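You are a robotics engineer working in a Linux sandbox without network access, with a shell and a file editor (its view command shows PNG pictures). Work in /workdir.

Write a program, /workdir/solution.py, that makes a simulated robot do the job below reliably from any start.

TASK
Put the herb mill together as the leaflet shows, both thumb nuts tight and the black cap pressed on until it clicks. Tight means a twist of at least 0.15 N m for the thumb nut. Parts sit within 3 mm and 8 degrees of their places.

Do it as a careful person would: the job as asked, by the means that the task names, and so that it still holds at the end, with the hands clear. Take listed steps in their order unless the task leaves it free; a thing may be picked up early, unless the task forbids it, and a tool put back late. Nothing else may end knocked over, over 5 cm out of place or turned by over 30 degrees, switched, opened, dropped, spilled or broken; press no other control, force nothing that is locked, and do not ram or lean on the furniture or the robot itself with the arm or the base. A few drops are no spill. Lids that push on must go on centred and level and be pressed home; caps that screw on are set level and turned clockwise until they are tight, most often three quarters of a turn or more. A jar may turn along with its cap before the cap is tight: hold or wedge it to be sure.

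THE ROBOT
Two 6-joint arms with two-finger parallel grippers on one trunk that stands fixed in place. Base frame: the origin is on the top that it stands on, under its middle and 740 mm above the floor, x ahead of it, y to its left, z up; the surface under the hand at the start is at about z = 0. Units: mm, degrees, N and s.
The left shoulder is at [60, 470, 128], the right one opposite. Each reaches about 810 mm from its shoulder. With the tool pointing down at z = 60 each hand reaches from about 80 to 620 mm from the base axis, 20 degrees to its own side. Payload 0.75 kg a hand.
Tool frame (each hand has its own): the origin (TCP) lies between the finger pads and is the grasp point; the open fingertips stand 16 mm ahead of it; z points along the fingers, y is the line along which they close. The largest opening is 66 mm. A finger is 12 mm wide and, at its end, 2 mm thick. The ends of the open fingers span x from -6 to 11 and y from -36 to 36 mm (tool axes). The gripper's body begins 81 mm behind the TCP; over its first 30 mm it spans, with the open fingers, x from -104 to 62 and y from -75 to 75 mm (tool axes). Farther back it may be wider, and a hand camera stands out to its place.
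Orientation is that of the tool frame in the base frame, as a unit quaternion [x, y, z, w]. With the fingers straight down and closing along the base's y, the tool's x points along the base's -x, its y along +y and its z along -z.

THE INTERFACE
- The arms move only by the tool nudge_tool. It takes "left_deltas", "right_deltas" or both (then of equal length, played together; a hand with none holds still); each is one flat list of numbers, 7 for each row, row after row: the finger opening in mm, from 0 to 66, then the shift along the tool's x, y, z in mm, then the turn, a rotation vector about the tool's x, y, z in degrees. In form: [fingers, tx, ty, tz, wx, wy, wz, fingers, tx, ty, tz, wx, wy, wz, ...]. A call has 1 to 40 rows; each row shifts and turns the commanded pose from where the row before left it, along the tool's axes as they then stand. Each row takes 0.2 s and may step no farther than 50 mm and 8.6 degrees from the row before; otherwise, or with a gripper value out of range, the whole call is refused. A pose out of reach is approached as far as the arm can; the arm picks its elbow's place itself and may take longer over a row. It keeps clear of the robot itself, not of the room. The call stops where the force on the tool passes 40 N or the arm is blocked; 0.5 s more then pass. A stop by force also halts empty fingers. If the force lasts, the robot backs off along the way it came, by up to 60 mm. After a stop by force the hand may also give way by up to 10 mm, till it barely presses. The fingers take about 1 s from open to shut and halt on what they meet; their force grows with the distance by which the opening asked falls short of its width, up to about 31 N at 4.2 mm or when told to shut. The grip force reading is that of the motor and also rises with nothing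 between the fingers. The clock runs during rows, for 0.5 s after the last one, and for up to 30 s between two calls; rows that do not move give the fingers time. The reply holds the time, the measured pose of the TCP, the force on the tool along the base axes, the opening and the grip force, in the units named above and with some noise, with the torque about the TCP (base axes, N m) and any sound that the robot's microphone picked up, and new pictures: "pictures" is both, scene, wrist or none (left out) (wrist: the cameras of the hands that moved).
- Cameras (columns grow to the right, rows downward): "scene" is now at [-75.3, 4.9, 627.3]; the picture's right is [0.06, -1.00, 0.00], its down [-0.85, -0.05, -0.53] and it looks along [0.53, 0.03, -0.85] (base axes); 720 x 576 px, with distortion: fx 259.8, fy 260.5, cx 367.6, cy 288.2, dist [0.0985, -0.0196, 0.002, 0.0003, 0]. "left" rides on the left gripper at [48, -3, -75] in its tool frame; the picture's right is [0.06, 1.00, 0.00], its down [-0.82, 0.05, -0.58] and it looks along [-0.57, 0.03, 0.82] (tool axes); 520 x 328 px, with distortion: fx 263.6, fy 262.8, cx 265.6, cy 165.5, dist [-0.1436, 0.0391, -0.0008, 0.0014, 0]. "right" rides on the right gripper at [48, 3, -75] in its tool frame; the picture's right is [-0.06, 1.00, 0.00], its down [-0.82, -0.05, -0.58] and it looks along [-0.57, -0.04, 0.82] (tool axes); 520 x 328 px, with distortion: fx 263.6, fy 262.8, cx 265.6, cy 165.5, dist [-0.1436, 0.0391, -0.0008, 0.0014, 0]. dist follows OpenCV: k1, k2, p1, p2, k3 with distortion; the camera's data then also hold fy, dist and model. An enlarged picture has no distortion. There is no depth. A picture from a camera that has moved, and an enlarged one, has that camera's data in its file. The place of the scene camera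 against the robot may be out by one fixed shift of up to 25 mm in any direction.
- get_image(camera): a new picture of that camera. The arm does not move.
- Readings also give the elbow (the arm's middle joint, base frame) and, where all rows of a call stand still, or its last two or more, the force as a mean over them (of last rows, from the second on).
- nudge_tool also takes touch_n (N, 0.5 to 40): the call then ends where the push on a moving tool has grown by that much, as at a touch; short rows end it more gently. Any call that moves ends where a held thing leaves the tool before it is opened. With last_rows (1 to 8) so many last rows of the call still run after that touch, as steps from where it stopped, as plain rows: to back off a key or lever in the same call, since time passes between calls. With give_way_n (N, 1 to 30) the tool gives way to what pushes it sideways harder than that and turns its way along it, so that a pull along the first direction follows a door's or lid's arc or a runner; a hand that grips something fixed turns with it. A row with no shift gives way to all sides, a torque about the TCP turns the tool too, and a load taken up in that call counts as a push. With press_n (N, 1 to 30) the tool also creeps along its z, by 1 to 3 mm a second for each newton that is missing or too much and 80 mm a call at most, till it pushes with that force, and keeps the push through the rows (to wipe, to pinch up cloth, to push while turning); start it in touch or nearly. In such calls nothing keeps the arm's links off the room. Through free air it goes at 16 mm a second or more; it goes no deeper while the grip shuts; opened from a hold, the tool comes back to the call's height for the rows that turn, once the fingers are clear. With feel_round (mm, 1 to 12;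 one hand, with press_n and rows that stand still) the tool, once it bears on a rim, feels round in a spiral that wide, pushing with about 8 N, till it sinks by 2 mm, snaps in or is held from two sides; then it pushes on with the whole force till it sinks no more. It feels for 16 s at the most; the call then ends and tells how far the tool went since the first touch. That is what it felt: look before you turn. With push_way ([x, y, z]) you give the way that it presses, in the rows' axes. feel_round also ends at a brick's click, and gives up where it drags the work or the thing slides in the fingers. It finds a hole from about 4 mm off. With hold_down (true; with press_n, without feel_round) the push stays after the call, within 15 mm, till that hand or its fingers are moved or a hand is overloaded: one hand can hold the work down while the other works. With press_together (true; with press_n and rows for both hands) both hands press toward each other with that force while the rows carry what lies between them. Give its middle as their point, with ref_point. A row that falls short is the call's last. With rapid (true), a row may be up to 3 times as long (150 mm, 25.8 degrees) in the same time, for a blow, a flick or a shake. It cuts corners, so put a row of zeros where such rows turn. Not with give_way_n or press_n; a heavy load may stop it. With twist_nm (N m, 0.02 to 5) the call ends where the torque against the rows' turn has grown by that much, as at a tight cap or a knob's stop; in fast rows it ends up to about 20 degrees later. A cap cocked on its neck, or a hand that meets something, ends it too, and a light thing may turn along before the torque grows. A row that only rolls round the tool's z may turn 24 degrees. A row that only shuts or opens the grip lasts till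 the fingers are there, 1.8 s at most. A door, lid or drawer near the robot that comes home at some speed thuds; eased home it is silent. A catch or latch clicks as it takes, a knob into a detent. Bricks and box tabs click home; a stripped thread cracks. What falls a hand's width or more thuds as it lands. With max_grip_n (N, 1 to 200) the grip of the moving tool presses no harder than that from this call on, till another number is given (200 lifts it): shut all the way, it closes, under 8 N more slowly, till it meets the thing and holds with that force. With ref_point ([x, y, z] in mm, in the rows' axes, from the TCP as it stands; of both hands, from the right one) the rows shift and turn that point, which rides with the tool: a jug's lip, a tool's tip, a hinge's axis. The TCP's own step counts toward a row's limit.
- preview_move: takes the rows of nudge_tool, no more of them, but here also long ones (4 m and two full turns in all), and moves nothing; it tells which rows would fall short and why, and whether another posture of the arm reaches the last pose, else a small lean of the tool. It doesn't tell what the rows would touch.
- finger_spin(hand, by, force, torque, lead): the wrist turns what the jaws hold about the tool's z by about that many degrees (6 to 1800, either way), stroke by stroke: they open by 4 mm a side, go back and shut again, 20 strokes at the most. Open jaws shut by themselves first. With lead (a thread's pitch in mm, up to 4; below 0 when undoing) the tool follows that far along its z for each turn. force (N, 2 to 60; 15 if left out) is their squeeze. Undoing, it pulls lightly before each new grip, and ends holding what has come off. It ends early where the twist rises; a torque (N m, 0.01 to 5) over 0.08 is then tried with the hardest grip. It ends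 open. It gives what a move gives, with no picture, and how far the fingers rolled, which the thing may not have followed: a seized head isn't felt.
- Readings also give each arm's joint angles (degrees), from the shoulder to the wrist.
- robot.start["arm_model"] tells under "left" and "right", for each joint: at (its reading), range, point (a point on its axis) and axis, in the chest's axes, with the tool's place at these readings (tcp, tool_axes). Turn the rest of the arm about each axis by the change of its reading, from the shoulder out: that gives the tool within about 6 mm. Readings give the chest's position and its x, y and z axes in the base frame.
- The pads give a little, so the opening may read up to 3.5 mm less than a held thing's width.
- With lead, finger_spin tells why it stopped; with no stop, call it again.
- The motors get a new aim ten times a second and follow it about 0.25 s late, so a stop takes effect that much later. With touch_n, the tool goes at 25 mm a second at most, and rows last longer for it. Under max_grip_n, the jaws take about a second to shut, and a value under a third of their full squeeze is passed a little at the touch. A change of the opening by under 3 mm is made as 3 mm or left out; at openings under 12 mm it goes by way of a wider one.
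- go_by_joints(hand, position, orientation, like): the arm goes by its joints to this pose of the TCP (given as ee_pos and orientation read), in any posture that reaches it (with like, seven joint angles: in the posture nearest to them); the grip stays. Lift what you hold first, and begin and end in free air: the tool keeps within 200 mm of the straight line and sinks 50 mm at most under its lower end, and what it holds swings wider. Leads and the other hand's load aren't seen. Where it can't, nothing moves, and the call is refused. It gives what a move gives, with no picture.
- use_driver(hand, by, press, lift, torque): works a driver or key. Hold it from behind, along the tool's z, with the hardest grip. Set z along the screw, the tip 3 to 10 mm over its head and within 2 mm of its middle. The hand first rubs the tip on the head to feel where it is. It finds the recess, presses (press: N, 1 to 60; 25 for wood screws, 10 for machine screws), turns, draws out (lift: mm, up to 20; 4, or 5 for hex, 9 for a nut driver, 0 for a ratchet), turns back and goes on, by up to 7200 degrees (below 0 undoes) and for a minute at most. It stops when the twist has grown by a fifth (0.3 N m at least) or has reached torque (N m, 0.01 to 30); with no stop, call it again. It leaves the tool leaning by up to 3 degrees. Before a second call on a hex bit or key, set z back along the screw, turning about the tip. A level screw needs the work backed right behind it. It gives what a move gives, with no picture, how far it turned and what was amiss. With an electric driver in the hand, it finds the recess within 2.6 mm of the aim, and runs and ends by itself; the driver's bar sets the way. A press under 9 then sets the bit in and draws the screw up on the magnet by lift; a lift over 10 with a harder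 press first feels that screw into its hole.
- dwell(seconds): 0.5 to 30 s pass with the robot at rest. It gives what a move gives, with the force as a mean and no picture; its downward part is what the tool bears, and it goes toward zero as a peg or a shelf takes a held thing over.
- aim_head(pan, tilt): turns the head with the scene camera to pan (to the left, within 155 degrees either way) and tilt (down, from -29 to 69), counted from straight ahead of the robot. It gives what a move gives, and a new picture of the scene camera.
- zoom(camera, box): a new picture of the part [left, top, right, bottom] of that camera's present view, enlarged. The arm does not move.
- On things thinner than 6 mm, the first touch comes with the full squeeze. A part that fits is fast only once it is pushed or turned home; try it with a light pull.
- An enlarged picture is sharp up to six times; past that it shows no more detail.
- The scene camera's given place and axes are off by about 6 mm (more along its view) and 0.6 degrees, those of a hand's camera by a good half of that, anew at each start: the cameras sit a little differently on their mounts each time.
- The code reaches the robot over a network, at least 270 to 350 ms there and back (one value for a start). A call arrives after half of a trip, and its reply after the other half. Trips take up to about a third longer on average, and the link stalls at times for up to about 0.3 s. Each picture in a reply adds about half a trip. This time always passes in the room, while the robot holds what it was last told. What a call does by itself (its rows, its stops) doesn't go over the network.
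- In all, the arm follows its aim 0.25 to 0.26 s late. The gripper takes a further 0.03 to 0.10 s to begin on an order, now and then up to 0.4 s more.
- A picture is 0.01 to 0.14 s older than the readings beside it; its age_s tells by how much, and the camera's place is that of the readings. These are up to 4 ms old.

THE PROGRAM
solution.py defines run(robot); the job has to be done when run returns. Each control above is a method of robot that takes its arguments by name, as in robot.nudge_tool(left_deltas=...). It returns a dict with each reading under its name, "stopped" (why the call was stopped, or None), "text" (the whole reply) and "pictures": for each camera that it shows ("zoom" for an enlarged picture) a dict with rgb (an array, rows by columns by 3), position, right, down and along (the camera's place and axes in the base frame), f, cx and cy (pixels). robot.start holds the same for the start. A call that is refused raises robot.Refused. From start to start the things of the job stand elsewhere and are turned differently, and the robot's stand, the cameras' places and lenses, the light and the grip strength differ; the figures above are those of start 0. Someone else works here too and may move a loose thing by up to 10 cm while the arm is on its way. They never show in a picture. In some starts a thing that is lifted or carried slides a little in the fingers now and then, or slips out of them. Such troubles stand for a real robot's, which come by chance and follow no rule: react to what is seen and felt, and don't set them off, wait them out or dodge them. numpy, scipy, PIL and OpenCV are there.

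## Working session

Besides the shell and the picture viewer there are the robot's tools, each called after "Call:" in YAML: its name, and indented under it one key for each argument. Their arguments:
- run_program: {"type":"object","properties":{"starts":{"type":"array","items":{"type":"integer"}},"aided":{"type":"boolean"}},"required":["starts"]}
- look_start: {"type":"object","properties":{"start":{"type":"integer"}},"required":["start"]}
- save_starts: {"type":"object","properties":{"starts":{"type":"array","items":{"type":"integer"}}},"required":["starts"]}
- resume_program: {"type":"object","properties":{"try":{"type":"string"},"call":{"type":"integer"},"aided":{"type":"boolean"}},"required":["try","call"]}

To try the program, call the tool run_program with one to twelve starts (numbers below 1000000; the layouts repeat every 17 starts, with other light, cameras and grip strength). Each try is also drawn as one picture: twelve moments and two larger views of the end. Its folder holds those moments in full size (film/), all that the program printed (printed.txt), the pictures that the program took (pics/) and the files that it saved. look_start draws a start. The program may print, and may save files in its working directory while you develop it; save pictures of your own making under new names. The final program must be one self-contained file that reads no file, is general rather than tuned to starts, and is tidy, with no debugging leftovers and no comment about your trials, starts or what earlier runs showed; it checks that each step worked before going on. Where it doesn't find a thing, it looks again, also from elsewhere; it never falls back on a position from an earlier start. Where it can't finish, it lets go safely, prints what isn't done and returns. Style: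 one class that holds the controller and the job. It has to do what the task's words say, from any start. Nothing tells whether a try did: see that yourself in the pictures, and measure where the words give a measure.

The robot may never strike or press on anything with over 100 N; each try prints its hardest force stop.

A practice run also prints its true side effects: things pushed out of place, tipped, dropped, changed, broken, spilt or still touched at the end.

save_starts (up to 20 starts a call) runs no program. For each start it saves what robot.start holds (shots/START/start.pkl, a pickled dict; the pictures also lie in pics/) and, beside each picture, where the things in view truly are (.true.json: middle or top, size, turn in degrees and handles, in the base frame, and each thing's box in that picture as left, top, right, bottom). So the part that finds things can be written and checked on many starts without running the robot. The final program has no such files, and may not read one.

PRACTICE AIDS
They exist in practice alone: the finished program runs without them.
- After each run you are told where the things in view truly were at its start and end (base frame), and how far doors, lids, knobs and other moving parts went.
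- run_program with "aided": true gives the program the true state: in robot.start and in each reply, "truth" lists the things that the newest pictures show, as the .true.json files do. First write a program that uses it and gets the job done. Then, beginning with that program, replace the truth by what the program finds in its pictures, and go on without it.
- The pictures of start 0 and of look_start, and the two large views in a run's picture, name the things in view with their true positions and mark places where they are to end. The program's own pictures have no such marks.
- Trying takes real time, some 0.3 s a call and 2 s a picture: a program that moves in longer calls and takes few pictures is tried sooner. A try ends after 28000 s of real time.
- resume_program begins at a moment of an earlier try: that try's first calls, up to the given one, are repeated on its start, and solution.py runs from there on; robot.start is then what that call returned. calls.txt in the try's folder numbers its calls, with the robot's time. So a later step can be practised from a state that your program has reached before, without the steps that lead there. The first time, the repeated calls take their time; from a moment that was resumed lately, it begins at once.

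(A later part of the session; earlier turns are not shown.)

```bash
cd /workdir; cat runs/038_start3/log.txt | cut -c1-220
```

```text
restored 036_start3/st/cap
PLAN box left cost 14.7 lean 0 to [-84.   0.   8.] w 58 [array([ 65.,  18., 104.,  -3.,  58.,  43.]), array([  69.,   30.,   83.,   -3.,   68., -114.])]
 #514 inspect box q 0.97/0.58 [-140.6   91.4   -1.5] t0.1 y160.7 | true [-142.   91.    0.] t0 y161
 #516 inspect box q 0.93/0.56 [-140.1   91.2   -2.1] t0.3 y160.7 | true [-142.   91.    0.] t0 y161
 #521 settle t1253 tool [-113.6   81.8   31.5] F [ 0.5 -1.  -1.9] Mz -0.02 w 65.6 lag [ 0.1 -1.4 -0.6 -0.1  0.3  0.4]
 #524 regard box q 0.89/0.54 [-139.9   91.7   21.8] t0.2 y160.7 | true [-141.   91.   24.] t0 y161
 #524 regard box q 0.89/0.54 [-139.9   91.6   21.8] t0.2 y160.7 | true [-141.   91.   24.] t0 y161
 #526 orient q 0.00 [0. 0. 0. 0. 0. 0.]
 #527 bring t1272 [-112.3   -0.7   17. ] t0.3 y-0.3 F [-0.5 -0.5  0.7] Mz 0.02 w 57.2 lag [-0.2 -0.2 -0.4 -0.   0.  -0. ]
 #528 bring t1274 [-106.3   -0.5   13.7] t0.9 y-0.4 F [-1.   5.6 -0.8] Mz 0.03 w 57.2 lag [-0.3 -0.5 -1.   0.3 -0.1 -0.1]
 #529 orient q 0.00 [-1.59 -3.95 -4.69  0.    0.    0.  ]
 #530 regard box q 0.95/0.54 [-106.4   -0.4   13.6] t0.7 y-0.5 | true [-104.   -2.   15.] t1 y0
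 #530 regard box q 0.95/0.54 [-106.4   -0.4   13.6] t0.8 y-0.5 | true [-104.   -2.   15.] t1 y0
 #533 settle t1280 [-105.7    0.    10.3] t0.9 y-0.6 F [ 0.1 -2.3 -1.7] Mz -0.01 w 57.2 lag [-0.  -1.8 -0.7  0.2 -0.2 -0.1]
 #534 descend t1282 [-106.3   -0.8    7.6] t1.1 y-0.4 F [-0.2  0.1  0.4] Mz 0.01 w 57.2 lag [-0.  -0.3 -0.6 -0.1  0.  -0.1]
 #535 bring t1285 [-104.4   -4.2    8. ] t0.8 y-1.5 F [-7.9  5.5  0.9] Mz -0.02 w 57.2 lag [-1.6 -0.3 -1.2 -0.8 -0.7  0. ]
 #536 bring t1286 [-105.    -1.7    9.1] t0.8 y-0.3 F [ 2.  -6.2 -1.7] Mz -0.03 w 57.2 lag [-0.2 -1.9  0.1  0.3 -0.3  0.5]
 #537 bring t1288 [-105.1   -0.9   14.6] t0.9 y0.0 F [ 1.4 -2.9 -2.4] Mz -0.09 w 57.2 lag [ 0.  -1.6 -1.1  0.2  0.2  0.2]
 #538 orient q 0.00 [-1.72 -3.96 -4.78  0.    0.    0.  ]
 #539 regard box q 0.95/0.55 [-105.1   -0.9   14.6] t0.8 y-0.0 | true [-103.   -2.   16.] t1 y0
 #539 regard box q 0.95/0.54 [-105.1   -0.9   14.6] t0.8 y-0.0 | true [-103.   -2.   16.] t1 y0
 #540 settle t1291 [-105.9    0.5   13.5] t1.1 y0.1 F [-0.9  1.6  0.2] Mz -0.01 w 57.2 lag [ 0.1 -0.2 -0.7  0.1 -0.2 -0. ]
 #541 descend t1293 [-106.4    0.6    7.2] t1.2 y-0.1 F [0.  1.5 1.3] Mz -0.02 w 57.2 lag [ 0.  -0.1 -0.9  0.   0.4  0.2]
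 #542 bring t1296 [-101.3   -0.3    5.8] t0.9 y-0.6 F [-6.8  8.2  1.6] Mz 0.40 w 57.2 lag [-1.2 -0.3 -1.5 -0.7 -0.8 -0.5]
 #543 bring t1298 [-105.4   -0.2    7.7] t1.0 y-0.2 F [ 2.2 -4.4 -1.4] Mz -0.11 w 57.2 lag [ 0.3 -1.8 -0.3  0.1 -0.2  0.5]
 #544 bring t1299 [-105.2    0.3   13.1] t0.9 y-0.1 F [ 0.2 -0.1 -2.1] Mz -0.03 w 57.2 lag [ 0.2 -1.7 -1.2  0.2 -0.   0.3]
 #545 orient q 0.00 [-1.67 -3.92 -4.83  0.    0.    0.  ]
 #546 regard box q 0.95/0.54 [-104.8    0.4   13.5] t0.0 y-0.1 | true [-103.   -2.   16.] t1 y0
 #546 regard box q 0.95/0.54 [-104.8    0.4   13.5] t0.1 y-0.0 | true [-103.   -2.   16.] t1 y0
 #548 settle t1304 [-105.9   -0.4   11.3] t0.7 y-0.4 F [-0.7 -0.5 -0.3] Mz 0.07 w 57.2 lag [-0.3 -1.  -1.4  0.3  0.5 -0.2]
 #549 descend t1306 [-105.6    0.1    8.9] t1.1 y-0.5 F [-1.   0.3 -0.1] Mz 0.04 w 57.2 lag [-0.1 -0.2 -1.   0.   0.1  0.3]
 #550 bring t1309 [-98.6   1.1   6.7] t1.2 y-0.6 F [-7.1 10.9  0.6] Mz 0.34 w 57.2 lag [-0.9 -0.4 -1.4 -0.6 -0.9 -0. ]
 #551 bring t1311 [-105.1   -0.3    8. ] t1.0 y-0.3 F [ 1.5 -5.6 -1.8] Mz -0.06 w 57.2 lag [ 0.2 -1.9 -0.1  0.2 -0.2  0.7]
 #552 bring t1312 [-105.2   -0.5   12.7] t1.1 y-0.3 F [ 0.8  0.3 -4.3] Mz -0.06 w 57.2 lag [ 0.2 -2.1 -0.8  0.2 -0.2  0.6]
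 #553 orient q 0.00 [-1.51 -3.95 -4.64  0.    0.    0.  ]
 #554 regard box q 0.96/0.54 [-105.    -0.5   13. ] t0.5 y-0.2 | true [-103.   -2.   15.] t1 y0
 #554 regard box q 0.95/0.54 [-105.    -0.5   13. ] t0.4 y-0.2 | true [-103.   -2.   15.] t1 y0
 #556 settle t1316 [-105.7    0.8   11. ] t1.0 y-0.2 F [-0.7  2.7 -2.6] Mz -0.01 w 57.2 lag [-0.1 -1.1 -0.8  0.4 -0.2  0.1]
 #557 descend t1319 [-106.9    0.7    7.3] t1.4 y-0.1 F [-1.7  3.7  0.5] Mz 0.02 w 57.2 lag [-0.  -0.3 -0.6  0.  -0.2  0.1]
 #558 bring t1322 [-104.6   -4.6    8.7] t0.9 y-1.1 F [-7.   6.  -0.1] Mz 0.05 w 57.2 lag [-1.7 -0.3 -1.2 -0.8 -0.8 -0.1]
 #559 bring t1324 [-105.7   -1.8    9.1] t1.1 y-0.2 F [ 2.5 -5.2 -0.7] Mz -0.07 w 57.2 lag [-0.2 -1.8 -0.2  0.1 -0.   0.7]
Traceback (most recent call last):
  File "solution.py", line 1811, in run
    m.slide_in('box'); m.truth('box'); m.save('box')
    ~~~~~~~~~~^^^^^^^
  File "solution.py", line 1698, in slide_in
    self.feed(arm, plan.seat.pose)
    ~~~~~~~~~^^^^^^^^^^^^^^^^^^^^^
  File "solution.py", line 1650, in feed
    raise Trouble("the box does not go into its slot")
<run_path>.Trouble: the box does not go into its slot
```

```bash
cd /workdir/dev; ls -la . src; wc -l src/*; cat src/10_geometry.py src/20_shapes.py
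```

```text
.:
total 29180
drwxr-xr-x 4 agent agent     4096 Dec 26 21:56 .
drwxr-xr-x 7 agent agent     4096 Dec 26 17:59 ..
drwxr-xr-x 2 agent agent     4096 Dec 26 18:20 __pycache__
-rw-r--r-- 1 agent agent     2280 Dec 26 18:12 arm.py
-rw-r--r-- 1 agent agent     1377 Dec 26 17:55 ba.py
-rw-r--r-- 1 agent agent     2031 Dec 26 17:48 ba0.py
-rw-r--r-- 1 agent agent     2147 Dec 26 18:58 ba2.py
-rw-r--r-- 1 agent agent      388 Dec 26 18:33 build.py
-rw-r--r-- 1 agent agent     8567 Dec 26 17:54 core.py
-rw-r--r-- 1 agent agent     6930 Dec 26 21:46 debug.py
-rw-r--r-- 1 agent agent      953 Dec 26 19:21 h.py
-rw-r--r-- 1 agent agent     1590 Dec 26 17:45 kin.py
-rw-r--r-- 1 agent agent     2826 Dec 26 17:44 lib.py
-rw-r--r-- 1 agent agent    87484 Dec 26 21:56 mill.py
-rw-r--r-- 1 agent agent      433 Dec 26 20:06 mm.py
-rw-r--r-- 1 agent agent     1188 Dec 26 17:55 models.py
-rw-r--r-- 1 agent agent     1256 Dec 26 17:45 mont.py
-rw-r--r-- 1 agent agent 29407118 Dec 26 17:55 mv.pkl
-rw-r--r-- 1 agent agent     9421 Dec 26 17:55 mv2.pkl
-rw-r--r-- 1 agent agent   156789 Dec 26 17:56 mv3.pkl
-rw-r--r-- 1 agent agent     1218 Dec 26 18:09 parts0.pkl
-rw-r--r-- 1 agent agent     2221 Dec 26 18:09 parts0.py
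drwxr-xr-x 2 agent agent     4096 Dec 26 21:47 src
-rw-r--r-- 1 agent agent     1177 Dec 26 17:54 t1.py
-rw-r--r-- 1 agent agent      314 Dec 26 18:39 t10.py
-rw-r--r-- 1 agent agent      807 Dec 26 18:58 t11.py
-rw-r--r-- 1 agent agent     1740 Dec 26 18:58 t12.py
-rw-r--r-- 1 agent agent      832 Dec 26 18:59 t13.py
-rw-r--r-- 1 agent agent      532 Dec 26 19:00 t14.py
-rw-r--r-- 1 agent agent     2049 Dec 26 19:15 t15.py
-rw-r--r-- 1 agent agent     1271 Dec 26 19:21 t16.py
-rw-r--r-- 1 agent agent      358 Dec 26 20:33 t17.py
-rw-r--r-- 1 agent agent      924 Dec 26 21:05 t18.py
-rw-r--r-- 1 agent agent     1211 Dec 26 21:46 t19.py
-rw-r--r-- 1 agent agent      462 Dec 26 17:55 t2.py
-rw-r--r-- 1 agent agent      764 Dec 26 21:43 t20.py
-rw-r--r-- 1 agent agent      701 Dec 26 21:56 t21.py
-rw-r--r-- 1 agent agent      662 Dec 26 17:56 t3.py
-rw-r--r-- 1 agent agent     1591 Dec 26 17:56 t4.py
-rw-r--r-- 1 agent agent      517 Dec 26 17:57 t5.py
-rw-r--r-- 1 agent agent     1981 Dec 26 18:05 t6.py
-rw-r--r-- 1 agent agent     1310 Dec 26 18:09 t7.py
-rw-r--r-- 1 agent agent      366 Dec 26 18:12 t8.py
-rw-r--r-- 1 agent agent     1024 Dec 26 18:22 t9.py
-rw-r--r-- 1 agent agent     2353 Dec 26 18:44 x1.py
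-rw-r--r-- 1 agent agent      815 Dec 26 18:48 x2.py
-rw-r--r-- 1 agent agent     1329 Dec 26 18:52 x3.py
-rw-r--r-- 1 agent agent     2981 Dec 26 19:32 x4.py
-rw-r--r-- 1 agent agent     1270 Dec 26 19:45 x5.py
-rw-r--r-- 1 agent agent      204 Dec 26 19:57 x6.py
-rw-r--r-- 1 agent agent      193 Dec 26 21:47 x7.py
-rw-r--r-- 1 agent agent     1614 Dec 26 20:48 x8.py

src:
total 108
drwxr-xr-x 2 agent agent  4096 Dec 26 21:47 .
drwxr-xr-x 4 agent agent  4096 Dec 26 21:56 ..
-rw-r--r-- 1 agent agent  6653 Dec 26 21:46 10_geometry.py
-rw-r--r-- 1 agent agent 11007 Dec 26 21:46 20_shapes.py
-rw-r--r-- 1 agent agent 14438 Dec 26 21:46 30_vision.py
-rw-r--r-- 1 agent agent  3607 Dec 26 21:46 40_arm.py
-rw-r--r-- 1 agent agent 21905 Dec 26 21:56 50_controller.py
-rw-r--r-- 1 agent agent  5468 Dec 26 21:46 60_finding.py
-rw-r--r-- 1 agent agent 16097 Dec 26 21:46 70_handling.py
-rw-r--r-- 1 agent agent  3978 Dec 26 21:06 80_job.py
-rw-r--r-- 1 agent agent  4331 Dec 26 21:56 85_rest.py
  187 src/10_geometry.py
  197 src/20_shapes.py
  268 src/30_vision.py
   81 src/40_arm.py
  410 src/50_controller.py
   96 src/60_finding.py
  304 src/70_handling.py
   75 src/80_job.py
   82 src/85_rest.py
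 1700 total
"""Put the herb mill together with two soft arms, guided by their cameras.

Things are found by fitting edge models of them to the pictures. All poses are
4 x 4 matrices in the mill's frame: the origin lies on the table under the
spindle, x points away from the robot and z up. Units are mm, degrees and N.
"""
import re
from functools import lru_cache
from itertools import product
from types import SimpleNamespace as Record

import cv2
import numpy as np
from scipy.optimize import least_squares
from scipy.spatial import ConvexHull, cKDTree
from scipy.spatial.transform import Rotation

UP = np.array([0.0, 0.0, 1.0])
HOME = np.eye(4)


# ------------------------------------------------------------------ poses

def turn(vector):
    return cv2.Rodrigues(np.radians(np.asarray(vector, float)))[0]


def rotvec(pose):
    return Rotation.from_matrix(pose[:3, :3]).as_rotvec(degrees=True)


def frame(place=(0, 0, 0), axes=None):
    pose = np.eye(4)
    pose[:3, 3] = place
    if axes is not None:
        pose[:3, :3] = axes
    return pose


def upright(place, yaw=0.0):
    return frame(place, turn(UP * yaw))


def inverse(pose):
    return frame(-pose[:3, :3].T @ pose[:3, 3], pose[:3, :3].T)


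def carry(pose, points):
    return np.asarray(points, float) @ pose[:3, :3].T + pose[:3, 3]


def shifted(pose, change):
    """The pose moved by change[:3] and turned about its origin by change[3:]."""
    return frame(pose[:3, 3] + change[:3], turn(change[3:6]) @ pose[:3, :3])


def difference(pose, other):
    """The change that takes the other pose to this one."""
    return np.r_[pose[:3, 3] - other[:3, 3], rotvec(pose @ inverse(other))]


def raised(pose, height):
    return frame(UP * height) @ pose


def pointing(yaw, lean):
    """Tool axes with the fingers down, leaning forward in the direction yaw."""
    return turn(UP * yaw) @ turn([0, -lean, 0]) @ np.diag([-1.0, 1.0, -1.0])


def heading(vector):
    return np.degrees(np.arctan2(vector[1], vector[0]))


def slant(pose):
    return np.degrees(np.arccos(np.clip(pose[2, 2], -1, 1)))


def wrap(angle, period=360):
    return (angle + period / 2) % period - period / 2


def norm(vectors):
    return np.linalg.norm(vectors, axis=-1)


def unit(vectors):
    return vectors / (norm(vectors)[..., None] + 1e-12)


# ----------------------------------------------------------------- shapes
# A loft is a stack of closed rings of corners; a solid is a set of lofts.

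def lathe(profile, at=(0, 0), sides=40, phase=0):
    angle = np.radians(phase + np.arange(sides) * 360 / sides)
    return np.array([np.c_[at[0] + r * np.cos(angle), at[1] + r * np.sin(angle), np.full(sides, z)]
                     for r, z in profile])


def oblong(x0, x1, y0, y1, z):
    return [(x0, y0, z), (x1, y0, z), (x1, y1, z), (x0, y1, z)]


def closed(*rings):
    rings = np.array(rings, float)
    ends = [np.tile(ring.mean(0), (len(ring), 1)) for ring in (rings[0], rings[-1])]
    return np.array([ends[0], *rings, ends[1]])


def prism(corners, z0, z1):
    return closed(*[np.c_[corners, np.full(len(corners), z)] for z in (z0, z1)])


def block(x0, x1, y0, y1, z0, z1):
    return closed(oblong(x0, x1, y0, y1, z0), oblong(x0, x1, y0, y1, z1))


def tongue(start, end, radius):
    """The outline of a strip along x with a round end."""
    angle = np.linspace(-np.pi / 2, np.pi / 2, 11)
    return np.r_[np.c_[end + radius * np.cos(angle), radius * np.sin(angle)],
                 [(start, radius), (start, -radius)]]


def mirrored(loft):
    return (loft * [1, -1, 1])[:, ::-1]


def solid(lofts, spacing=1.0, counts=None):
    """The faces of the lofts, and points along their edges with the normals to both sides."""
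    faces, normals, edges = [], [], []
    for rings in lofts:
        beside = np.roll(rings, -1, 1)
        quads = np.stack([rings[:-1], beside[:-1], beside[1:], rings[1:]], 2)
        normal = unit(np.cross(quads[:, :, 2] - quads[:, :, 0], quads[:, :, 3] - quads[:, :, 1]))
        first = normal[-1:] if np.allclose(rings[0], rings[-1]) else -normal[:1]
        faces.append(quads.reshape(-1, 4, 3))
        normals.append(normal.reshape(-1, 3))
        for ends, other in ((beside[:-1], np.r_[first, normal[:-1]]), (rings[1:], np.roll(normal, 1, 1))):
            edges.append(np.stack([rings[:-1], ends, other, normal], 2).reshape(-1, 4, 3))
    edges = np.concatenate(edges)
    length = norm(edges[:, 1] - edges[:, 0])
    bend = np.sum(edges[:, 2] * edges[:, 3], 1)
    if counts is None:
        counts = np.maximum(1, np.round(length / spacing)).astype(int) * ((length > 1e-6) & (bend < 0.99999))
    index = np.repeat(np.arange(len(edges)), counts)
    share = (np.arange(len(index)) - (np.cumsum(counts) - counts)[index] + 0.5) / counts[index]
    start, end, left, right = edges[index].transpose(1, 0, 2)
    return Record(faces=np.concatenate(faces), normals=np.concatenate(normals), counts=counts,
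                  points=start + (end - start) * share[:, None], along=unit(end - start),
                  left=left, right=right, crease=bend[index] < 0.88, length=length[index] / counts[index])


def merged(solids):
    """Solids, each at its pose, as one."""
    whole = Record(**{field: np.concatenate([getattr(shape, field) for shape, _ in solids])
                      for field in ("crease", "length")})
    for field in ("faces", "points", "normals", "along", "left", "right"):
        setattr(whole, field, np.concatenate([
            getattr(shape, field) @ pose[:3, :3].T + pose[:3, 3] * (field in ("faces", "points"))
            for shape, pose in solids]))
    return whole


def surface(shape, spacing=3.0):
    """Points spread over the faces of a solid."""
    points = []
    for a, b, c, d in shape.faces:
        u, v = (np.linspace(0, 1, 2 + int(max(norm(p), norm(q)) / spacing))
                for p, q in ((b - a, c - d), (d - a, c - b)))
        near, far = a + u[:, None] * (b - a), d + u[:, None] * (c - d)
        points.append((near + v[:, None, None] * (far - near)).reshape(-1, 3))
    points = np.concatenate(points)
    return points[np.unique(np.round(points / spacing * 1.2), axis=0, return_index=True)[1]]


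def hidden(shape, eye, points):
    """Which of the points the solid hides from the eye."""
    front = np.sum((eye - shape.faces[:, 0]) * shape.normals, 1) > 0
    faces, normals, rays = (a.astype(np.float32) for a in
                            (shape.faces[front] - eye, shape.normals[front], points - eye))
    hit = rays @ normals.T - np.sum(faces[:, 0] * normals, 1) < -0.25
    for k in range(4):
        hit &= rays @ np.cross(faces[:, k], faces[:, (k + 1) % 4]).T <= 1e-3
    return hit.any(1)


# ------------------------------------------------- the mill and its parts

STUD_Y, SPINDLE_TOP, FLOOR = 60.0, 168.0, 8.0
KIND = {"hopper": "hopper", "box": "box", "lid": "lid", "spindle rest": "rest", "crank": "crank", "ring": "ring",
        "spindle": "spindle", "collar": "collar", "first nut": "nut", "second nut": "nut", "cap": "cap"}
LIKENESS = {"hopper": 0.7, "box": 0.72, "lid": 0.68, "rest": 0.74, "crank": 0.73, "ring": 0.7, "spindle": 0.73,
            "collar": 0.73, "nut": 0.74, "cap": 0.82}      # the least share of a thing's edges that must fit


def mill_lofts():
    corner = np.arctan2(76, 54)
    angle = np.r_[np.linspace(-corner, corner, 13)[:-1], np.linspace(corner, np.pi - corner, 9)[:-1]]
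    ways = np.c_[np.cos(np.r_[angle, angle + np.pi]), np.sin(np.r_[angle, angle + np.pi])]
    rim = 1 / np.max(np.abs(ways) / [54, 76], 1)[:, None]
    plate = np.array([np.c_[ways * r, np.full(len(ways), z)] for r, z in (
        (19.5, 57.9), (rim, 57.9), (rim, 67.1), (27.9, 67.1), (27.9, 74.5), (24.5, 74.5), (23.5, 73.5),
        (23.5, 67.4), (19.5, 67.4), (19.5, 57.9))])
    wall = block(-47.4, 49.7, 30.1, 45.1, 6.5, 57.9)
    stud = lathe([(8.6, 67.1), (8.1, 75.3), (3.1, 75.3), (3.1, 87.4), (2.5, 88), (0, 88)], (0, STUD_Y), 24)
    return [plate, wall, mirrored(wall), stud, mirrored(stud), block(-77.9, 55.8, -56, 56, 0, 6.5),
            block(-11.9, 11.9, -78.2, 78.2, 0, 2.1), block(-47.4, -39, -30.1, 30.1, 48, 57.9),
            lathe([(9.3, 50), (9.3, 67.8), (5.6, 67.8), (3.8, 66), (3.8, 50)], sides=32)]


def spindle_lofts():
    return [lathe([(0, 0), (2.7, 0), (3.7, 1), (3.7, 15.1), (14.9, 15.1), (6.1, 35.4), (4.8, 35.4), (4.8, 92.6),
                   (4.1, 93.4), (0, 93.4)], sides=32),
            lathe([(4.5, 93.4), (4.5, 105.1), (3, 106.4), (0, 106.4)], sides=6, phase=30),
            lathe([(3, 106.4), (3, 114), (2, 115), (0, 115)], sides=24)]


def hopper_lofts():
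    ear = prism(tongue(25, STUD_Y, 9.55), 0, 5.9)
    hole = lathe([(3.21, 5.91), (3.2, 5.91), (3.2, 0)], (STUD_Y, 0), 20)
    bridge = block(9.3, 34, -2.8, 2.8, 42, 45.7)
    return [lathe([(25, 0), (28.1, 0), (28.1, 12.1), (20.7, 12.4), (36.1, 35.9), (36.1, 48), (33.1, 48),
                   (33.1, 35.9), (17.7, 12.4), (25, 0)]),
            lathe([(4.9, 36), (10.3, 36), (10.3, 48), (4.9, 48), (4.9, 36)], sides=24),
            *[loft * [s, s, 1] for loft in (ear, hole, bridge) for s in (1, -1)]]


def crank_lofts():
    return [lathe([(0, 0), (9.1, 0), (9.1, 12), (0, 12)], sides=32), block(7, 65.2, -5.6, 5.6, 0.1, 3.1),
            lathe([(4.56, 12.01), (4.55, 12.01), (4.55, 9)], sides=6, phase=30),
            lathe([(5.9, 3.1), (5.9, 8.6), (10.85, 17.3), (10.85, 28), (6, 33), (0, 33)], (57.6, 0), 32)]


def box_lofts():
    def ring(front, back, side, cut, z):
        return [(front, -side, z), (back - 1.5 * cut, -side, z), (back, cut - side, z), (back, side - cut, z),
                (back - 1.5 * cut, side, z), (front, side, z)]

    knob = lathe([(0, -52.5), (7.1, -52.5), (7.7, -51.9), (7.7, -42.6), (3.8, -42.6), (3.8, -35.5)], (0, 20), 20)
    return [closed(*[ring(-35.5, 52.5, 29, 2.6, z) for z in (0, 38)],
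                   *[ring(-27.3, 48.4, 24.9, 0.1, z) for z in (38, 4.5)]), knob[..., [2, 0, 1]]]


def leaflet_lofts():
    return [closed(oblong(-96, -93, -210, 210, 1), oblong(53, 56, -210, 210, 265)), block(-90, 96, -210, 210, 0, 2)]


LOFTS = {
    "mill": mill_lofts(), "leaflet": leaflet_lofts(), "spindle": spindle_lofts(), "hopper": hopper_lofts(),
    "crank": crank_lofts(), "box": box_lofts(),
    "rest": [block(-32, 32, -32, 32, 0, 22), lathe([(4.51, 22.01), (4.5, 22.01), (4.5, 17)])],
    "ring": [lathe([(16.5, 0), (23, 0), (23, 19), (22, 20), (17.4, 20), (12.9, 11.8), (16.5, 0)])],
    "nut": [lathe([(3.2, 0), (7.2, 0), (7.2, 4.3), (11.6, 4.3), (11.6, 14), (3.2, 14), (3.2, 0)])],
    "lid": [lathe([(5.2, 0), (37, 0), (37, 3), (12.1, 3), (12.1, 15), (5.2, 15), (5.2, 0)])],
    "collar": [lathe([(5.15, 0), (16.3, 0), (16.3, 10), (6.3, 10), (5.15, 8.8), (5.15, 0)])],
    "cap": [lathe([(0, 0), (8.8, 0), (8.8, 11.4), (5, 15), (0, 15)])],
}
SHAPES = {kind: solid(lofts, {"mill": 1.5, "leaflet": 4}.get(kind, 1)) for kind, lofts in LOFTS.items()}
SPACING = {kind: {"mill": 4.5, "leaflet": 10}.get(kind, 3) for kind in SHAPES}
CLOUDS = {kind: surface(shape, SPACING[kind]) for kind, shape in SHAPES.items()}
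# For each part that is held about its axis: the width there, the height of the grip, the lowest
# height for the fingertips, and the best lean of the hand (below 0 its camera is on top).
GRIPS = {"spindle": (9.6, 66, 45, 24), "ring": (46, 15, 8.6, 16), "hopper": (20.6, 43.5, 36, -16),
         "nut": (23.2, 9, 3.5, 0), "lid": (24.2, 10, 4.4, -24), "collar": (33.3, 6.5, 1.4, -24),
         "crank": (17.5, 7.5, 1.6, -24), "cap": (17.5, 8, 2, -24)}
# The height of each part in its place, and the heights above that at which it meets a hole or a pin.
SEATS = {"spindle": (52.7, [15.1]), "ring": (67.5, [100, 7]), "hopper": (76, [56, 12]), "nut": (82, [6]),
         "lid": (124, [44]), "collar": (139, [29]), "crank": (149, [19, 10]), "cap": (161, [7])}
BOX_DEPTH = 88.0    # how far the box goes into the mill
STROKE = 40.0       # how far the fingers can turn a nut beside the hopper
TWIST = 0.22        # N m that a nut has to withstand; 0.15 counts as tight
PERIOD = {"box": 360, "crank": 360, "leaflet": 360, "hopper": 180, "rest": 90}     # of the looks of what is not round


# ------------------------------------------------------------ the gripper

def finger_rings(opening, thickness):
    return np.array([[(-33, 7, -54), (36, 7, -54), (36, 21, -54), (-33, 21, -54)],
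                     [(-15.6, 3.1, -14), (15.5, 3.1, -14), (15.5, thickness[0], -14), (-15.6, thickness[1], -14)],
                     [(-4.5, 0, 16), (5.7, 0, 16), (5.7, thickness[2], 16), (-4.5, thickness[2], 16)]]
                    ) + [0, opening / 2, 0]


def finger_solid(opening):
    """The fingers as their own camera sees them; only the edges near the tips are kept."""
    finger = closed(*finger_rings(opening, (5.7, 14.9, 0.55)))
    shape = solid([finger, mirrored(finger)], 0.7)
    near = shape.points[:, 2] > -13.9
    for field in ("points", "along", "left", "right", "crease", "length"):
        setattr(shape, field, getattr(shape, field)[near])
    return shape


@lru_cache(maxsize=None)
def hand_hull(opening):
    """Six-sided blocks that enclose the hand, as planes in the tool's frame; its body has room to spare."""
    rings = finger_rings(opening, (11.5, 11.5, 2))
    finger = [closed(*rings[:2]), closed(*rings[1:]), block(-28, 28, opening / 2, opening / 2 + 28, -76, -52)]
    lofts = [*finger, *map(mirrored, finger), block(-41, 39, -78, 78, -112, -70), block(30, 71, -17, 17, -107, -69),
             block(-113, -30, -28, 28, -159, -95), block(-43, 43, -41, 41, -240, -112)]
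    shape = solid(lofts, 1000)
    keep = np.tile(np.isin(np.arange(12), (0, 4, 5, 6, 7, 8)), len(lofts))
    normals = shape.normals[keep]
    return Record(normals=normals.astype(np.float32),
                  corners=np.concatenate([loft[1:3].reshape(-1, 3) for loft in lofts]),
                  levels=np.max(shape.faces[keep] @ normals[..., None], (1, 2)).astype(np.float32))


def hull_gap(hull, pose, cloud):
    """How far the hull, at the pose, keeps from the points."""
    points = (cloud - pose[:3, 3].astype(np.float32)) @ pose[:3, :3].astype(np.float32)
    points = points[np.all((points > hull.corners.min(0) - 30) & (points < hull.corners.max(0) + 30), 1)]
    heights = hull.normals @ points.T - hull.levels[:, None]
    return float(heights.reshape(len(heights) // 6, 6, -1).max(1).min(initial=30))



def slot(depth):
    """The box's pose with its rear end this far into the mill."""
    return frame([depth - 99.9, 0, FLOOR])


def gripping(place, axes, past):
    """The tool's pose with the fingertips this far past a place."""
    return frame(place + axes[:, 2] * (past - 16), axes)


def touching_knob(axes):
    """The pose, in the box's frame, in which the shut fingers just touch the end of its knob."""
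    tool = gripping([-53, 0, 20], axes, 4 * (1 - axes[0, 2]))
    while hull_gap(hand_hull(0), tool, CLOUDS["box"]) < 0:
        tool = frame([-1, 0, 0]) @ tool
    return tool


def seat_at(pose, *passes, cost=0):
    return Record(pose=pose, passes=passes, cost=cost)


def period(kind, pose):
    """The turn on the table after which a thing looks the same again; 0 if every turn does."""
    return PERIOD.get(kind, 0) if abs(pose[2, 2]) > 0.98 else 360


@lru_cache(maxsize=None)
def stances(kind):
    """The poses in which a part can rest on the table, the upright one first."""
    found, cloud = [HOME], CLOUDS[kind]
    faces = np.unique(ConvexHull(SHAPES[kind].faces.reshape(-1, 3)).equations.round(4), axis=0)
    heights = -(faces[:, :3] @ cloud.mean(0) + faces[:, 3])
    for face, height in sorted(zip(faces, heights), key=lambda entry: entry[1]):
        foot, down = cloud.mean(0) + height * face[:3], unit(face[:3])
        if kind not in PERIOD:
            down = np.array([norm(down[:2]), 0, down[2]])
        axes = turn([0, 180 - slant(frame(axes=np.tile(down, (3, 1)))), 0]) @ turn(UP * -heading(down))
        if np.all(faces[:, :3] @ foot + faces[:, 3] < 0.02) and all(axes[2] @ other[2, :3] < 0.95 for other in found):
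            found.append(frame(UP * -(cloud @ axes[2]).min(), axes))
    return found


@lru_cache(maxsize=None)
def grasps(kind, fallen=False):
    """The ways to hold a part: the tool's pose in the part's frame, the width held and the opening before."""
    found = []
    if kind == "box":
        for lean, yaw in product(range(-63, 64, 7), (0, 180)):
            steep = max(0, abs(lean) - 40) / 15
            found += [(gripping([x, 0, 26], pointing(yaw, lean), 8), 58, 66, steep) for x in (-28, -16)]
            found += [(gripping([-31.4, y, 34.5], pointing(yaw + 90, lean), 4), 8.2, 20, 2 + steep) for y in (-14, 0, 14)]
    else:
        width, height, floor, best = GRIPS[kind]
        top = CLOUDS[kind][:, 2].max()
        for lean, yaw in product([*range(-56, 57, 8), *(-136, -128, 128, 136) * fallen], range(0, 360, 15)):
            room = (height - floor if abs(lean) < 90 else top - height - 1.5) - 5.7 * np.sin(np.radians(abs(lean)))
            past = min(room / abs(np.cos(np.radians(lean))), 16 if abs(lean) < 45 else width / 2)
            found.append((gripping(UP * height, pointing(yaw, lean), past), width, width + 14,
                          min(abs(lean - best), 80) / 20 + (abs(lean) > 45)))
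    cloud, usable = CLOUDS[kind].astype(np.float32), []
    for pose, width, opening, cost in found:
        if all(hull_gap(hand_hull(opening), pose @ frame(UP * -back), cloud) > 0.8 for back in (0, 12, 25)):
            cramped = max(0, 6 - hull_gap(hand_hull(opening + 2), raised(pose, 5), cloud))
            usable.append(Record(pose=pose, width=width, opening=opening, cost=cost + 0.5 * cramped))
    return usable
```

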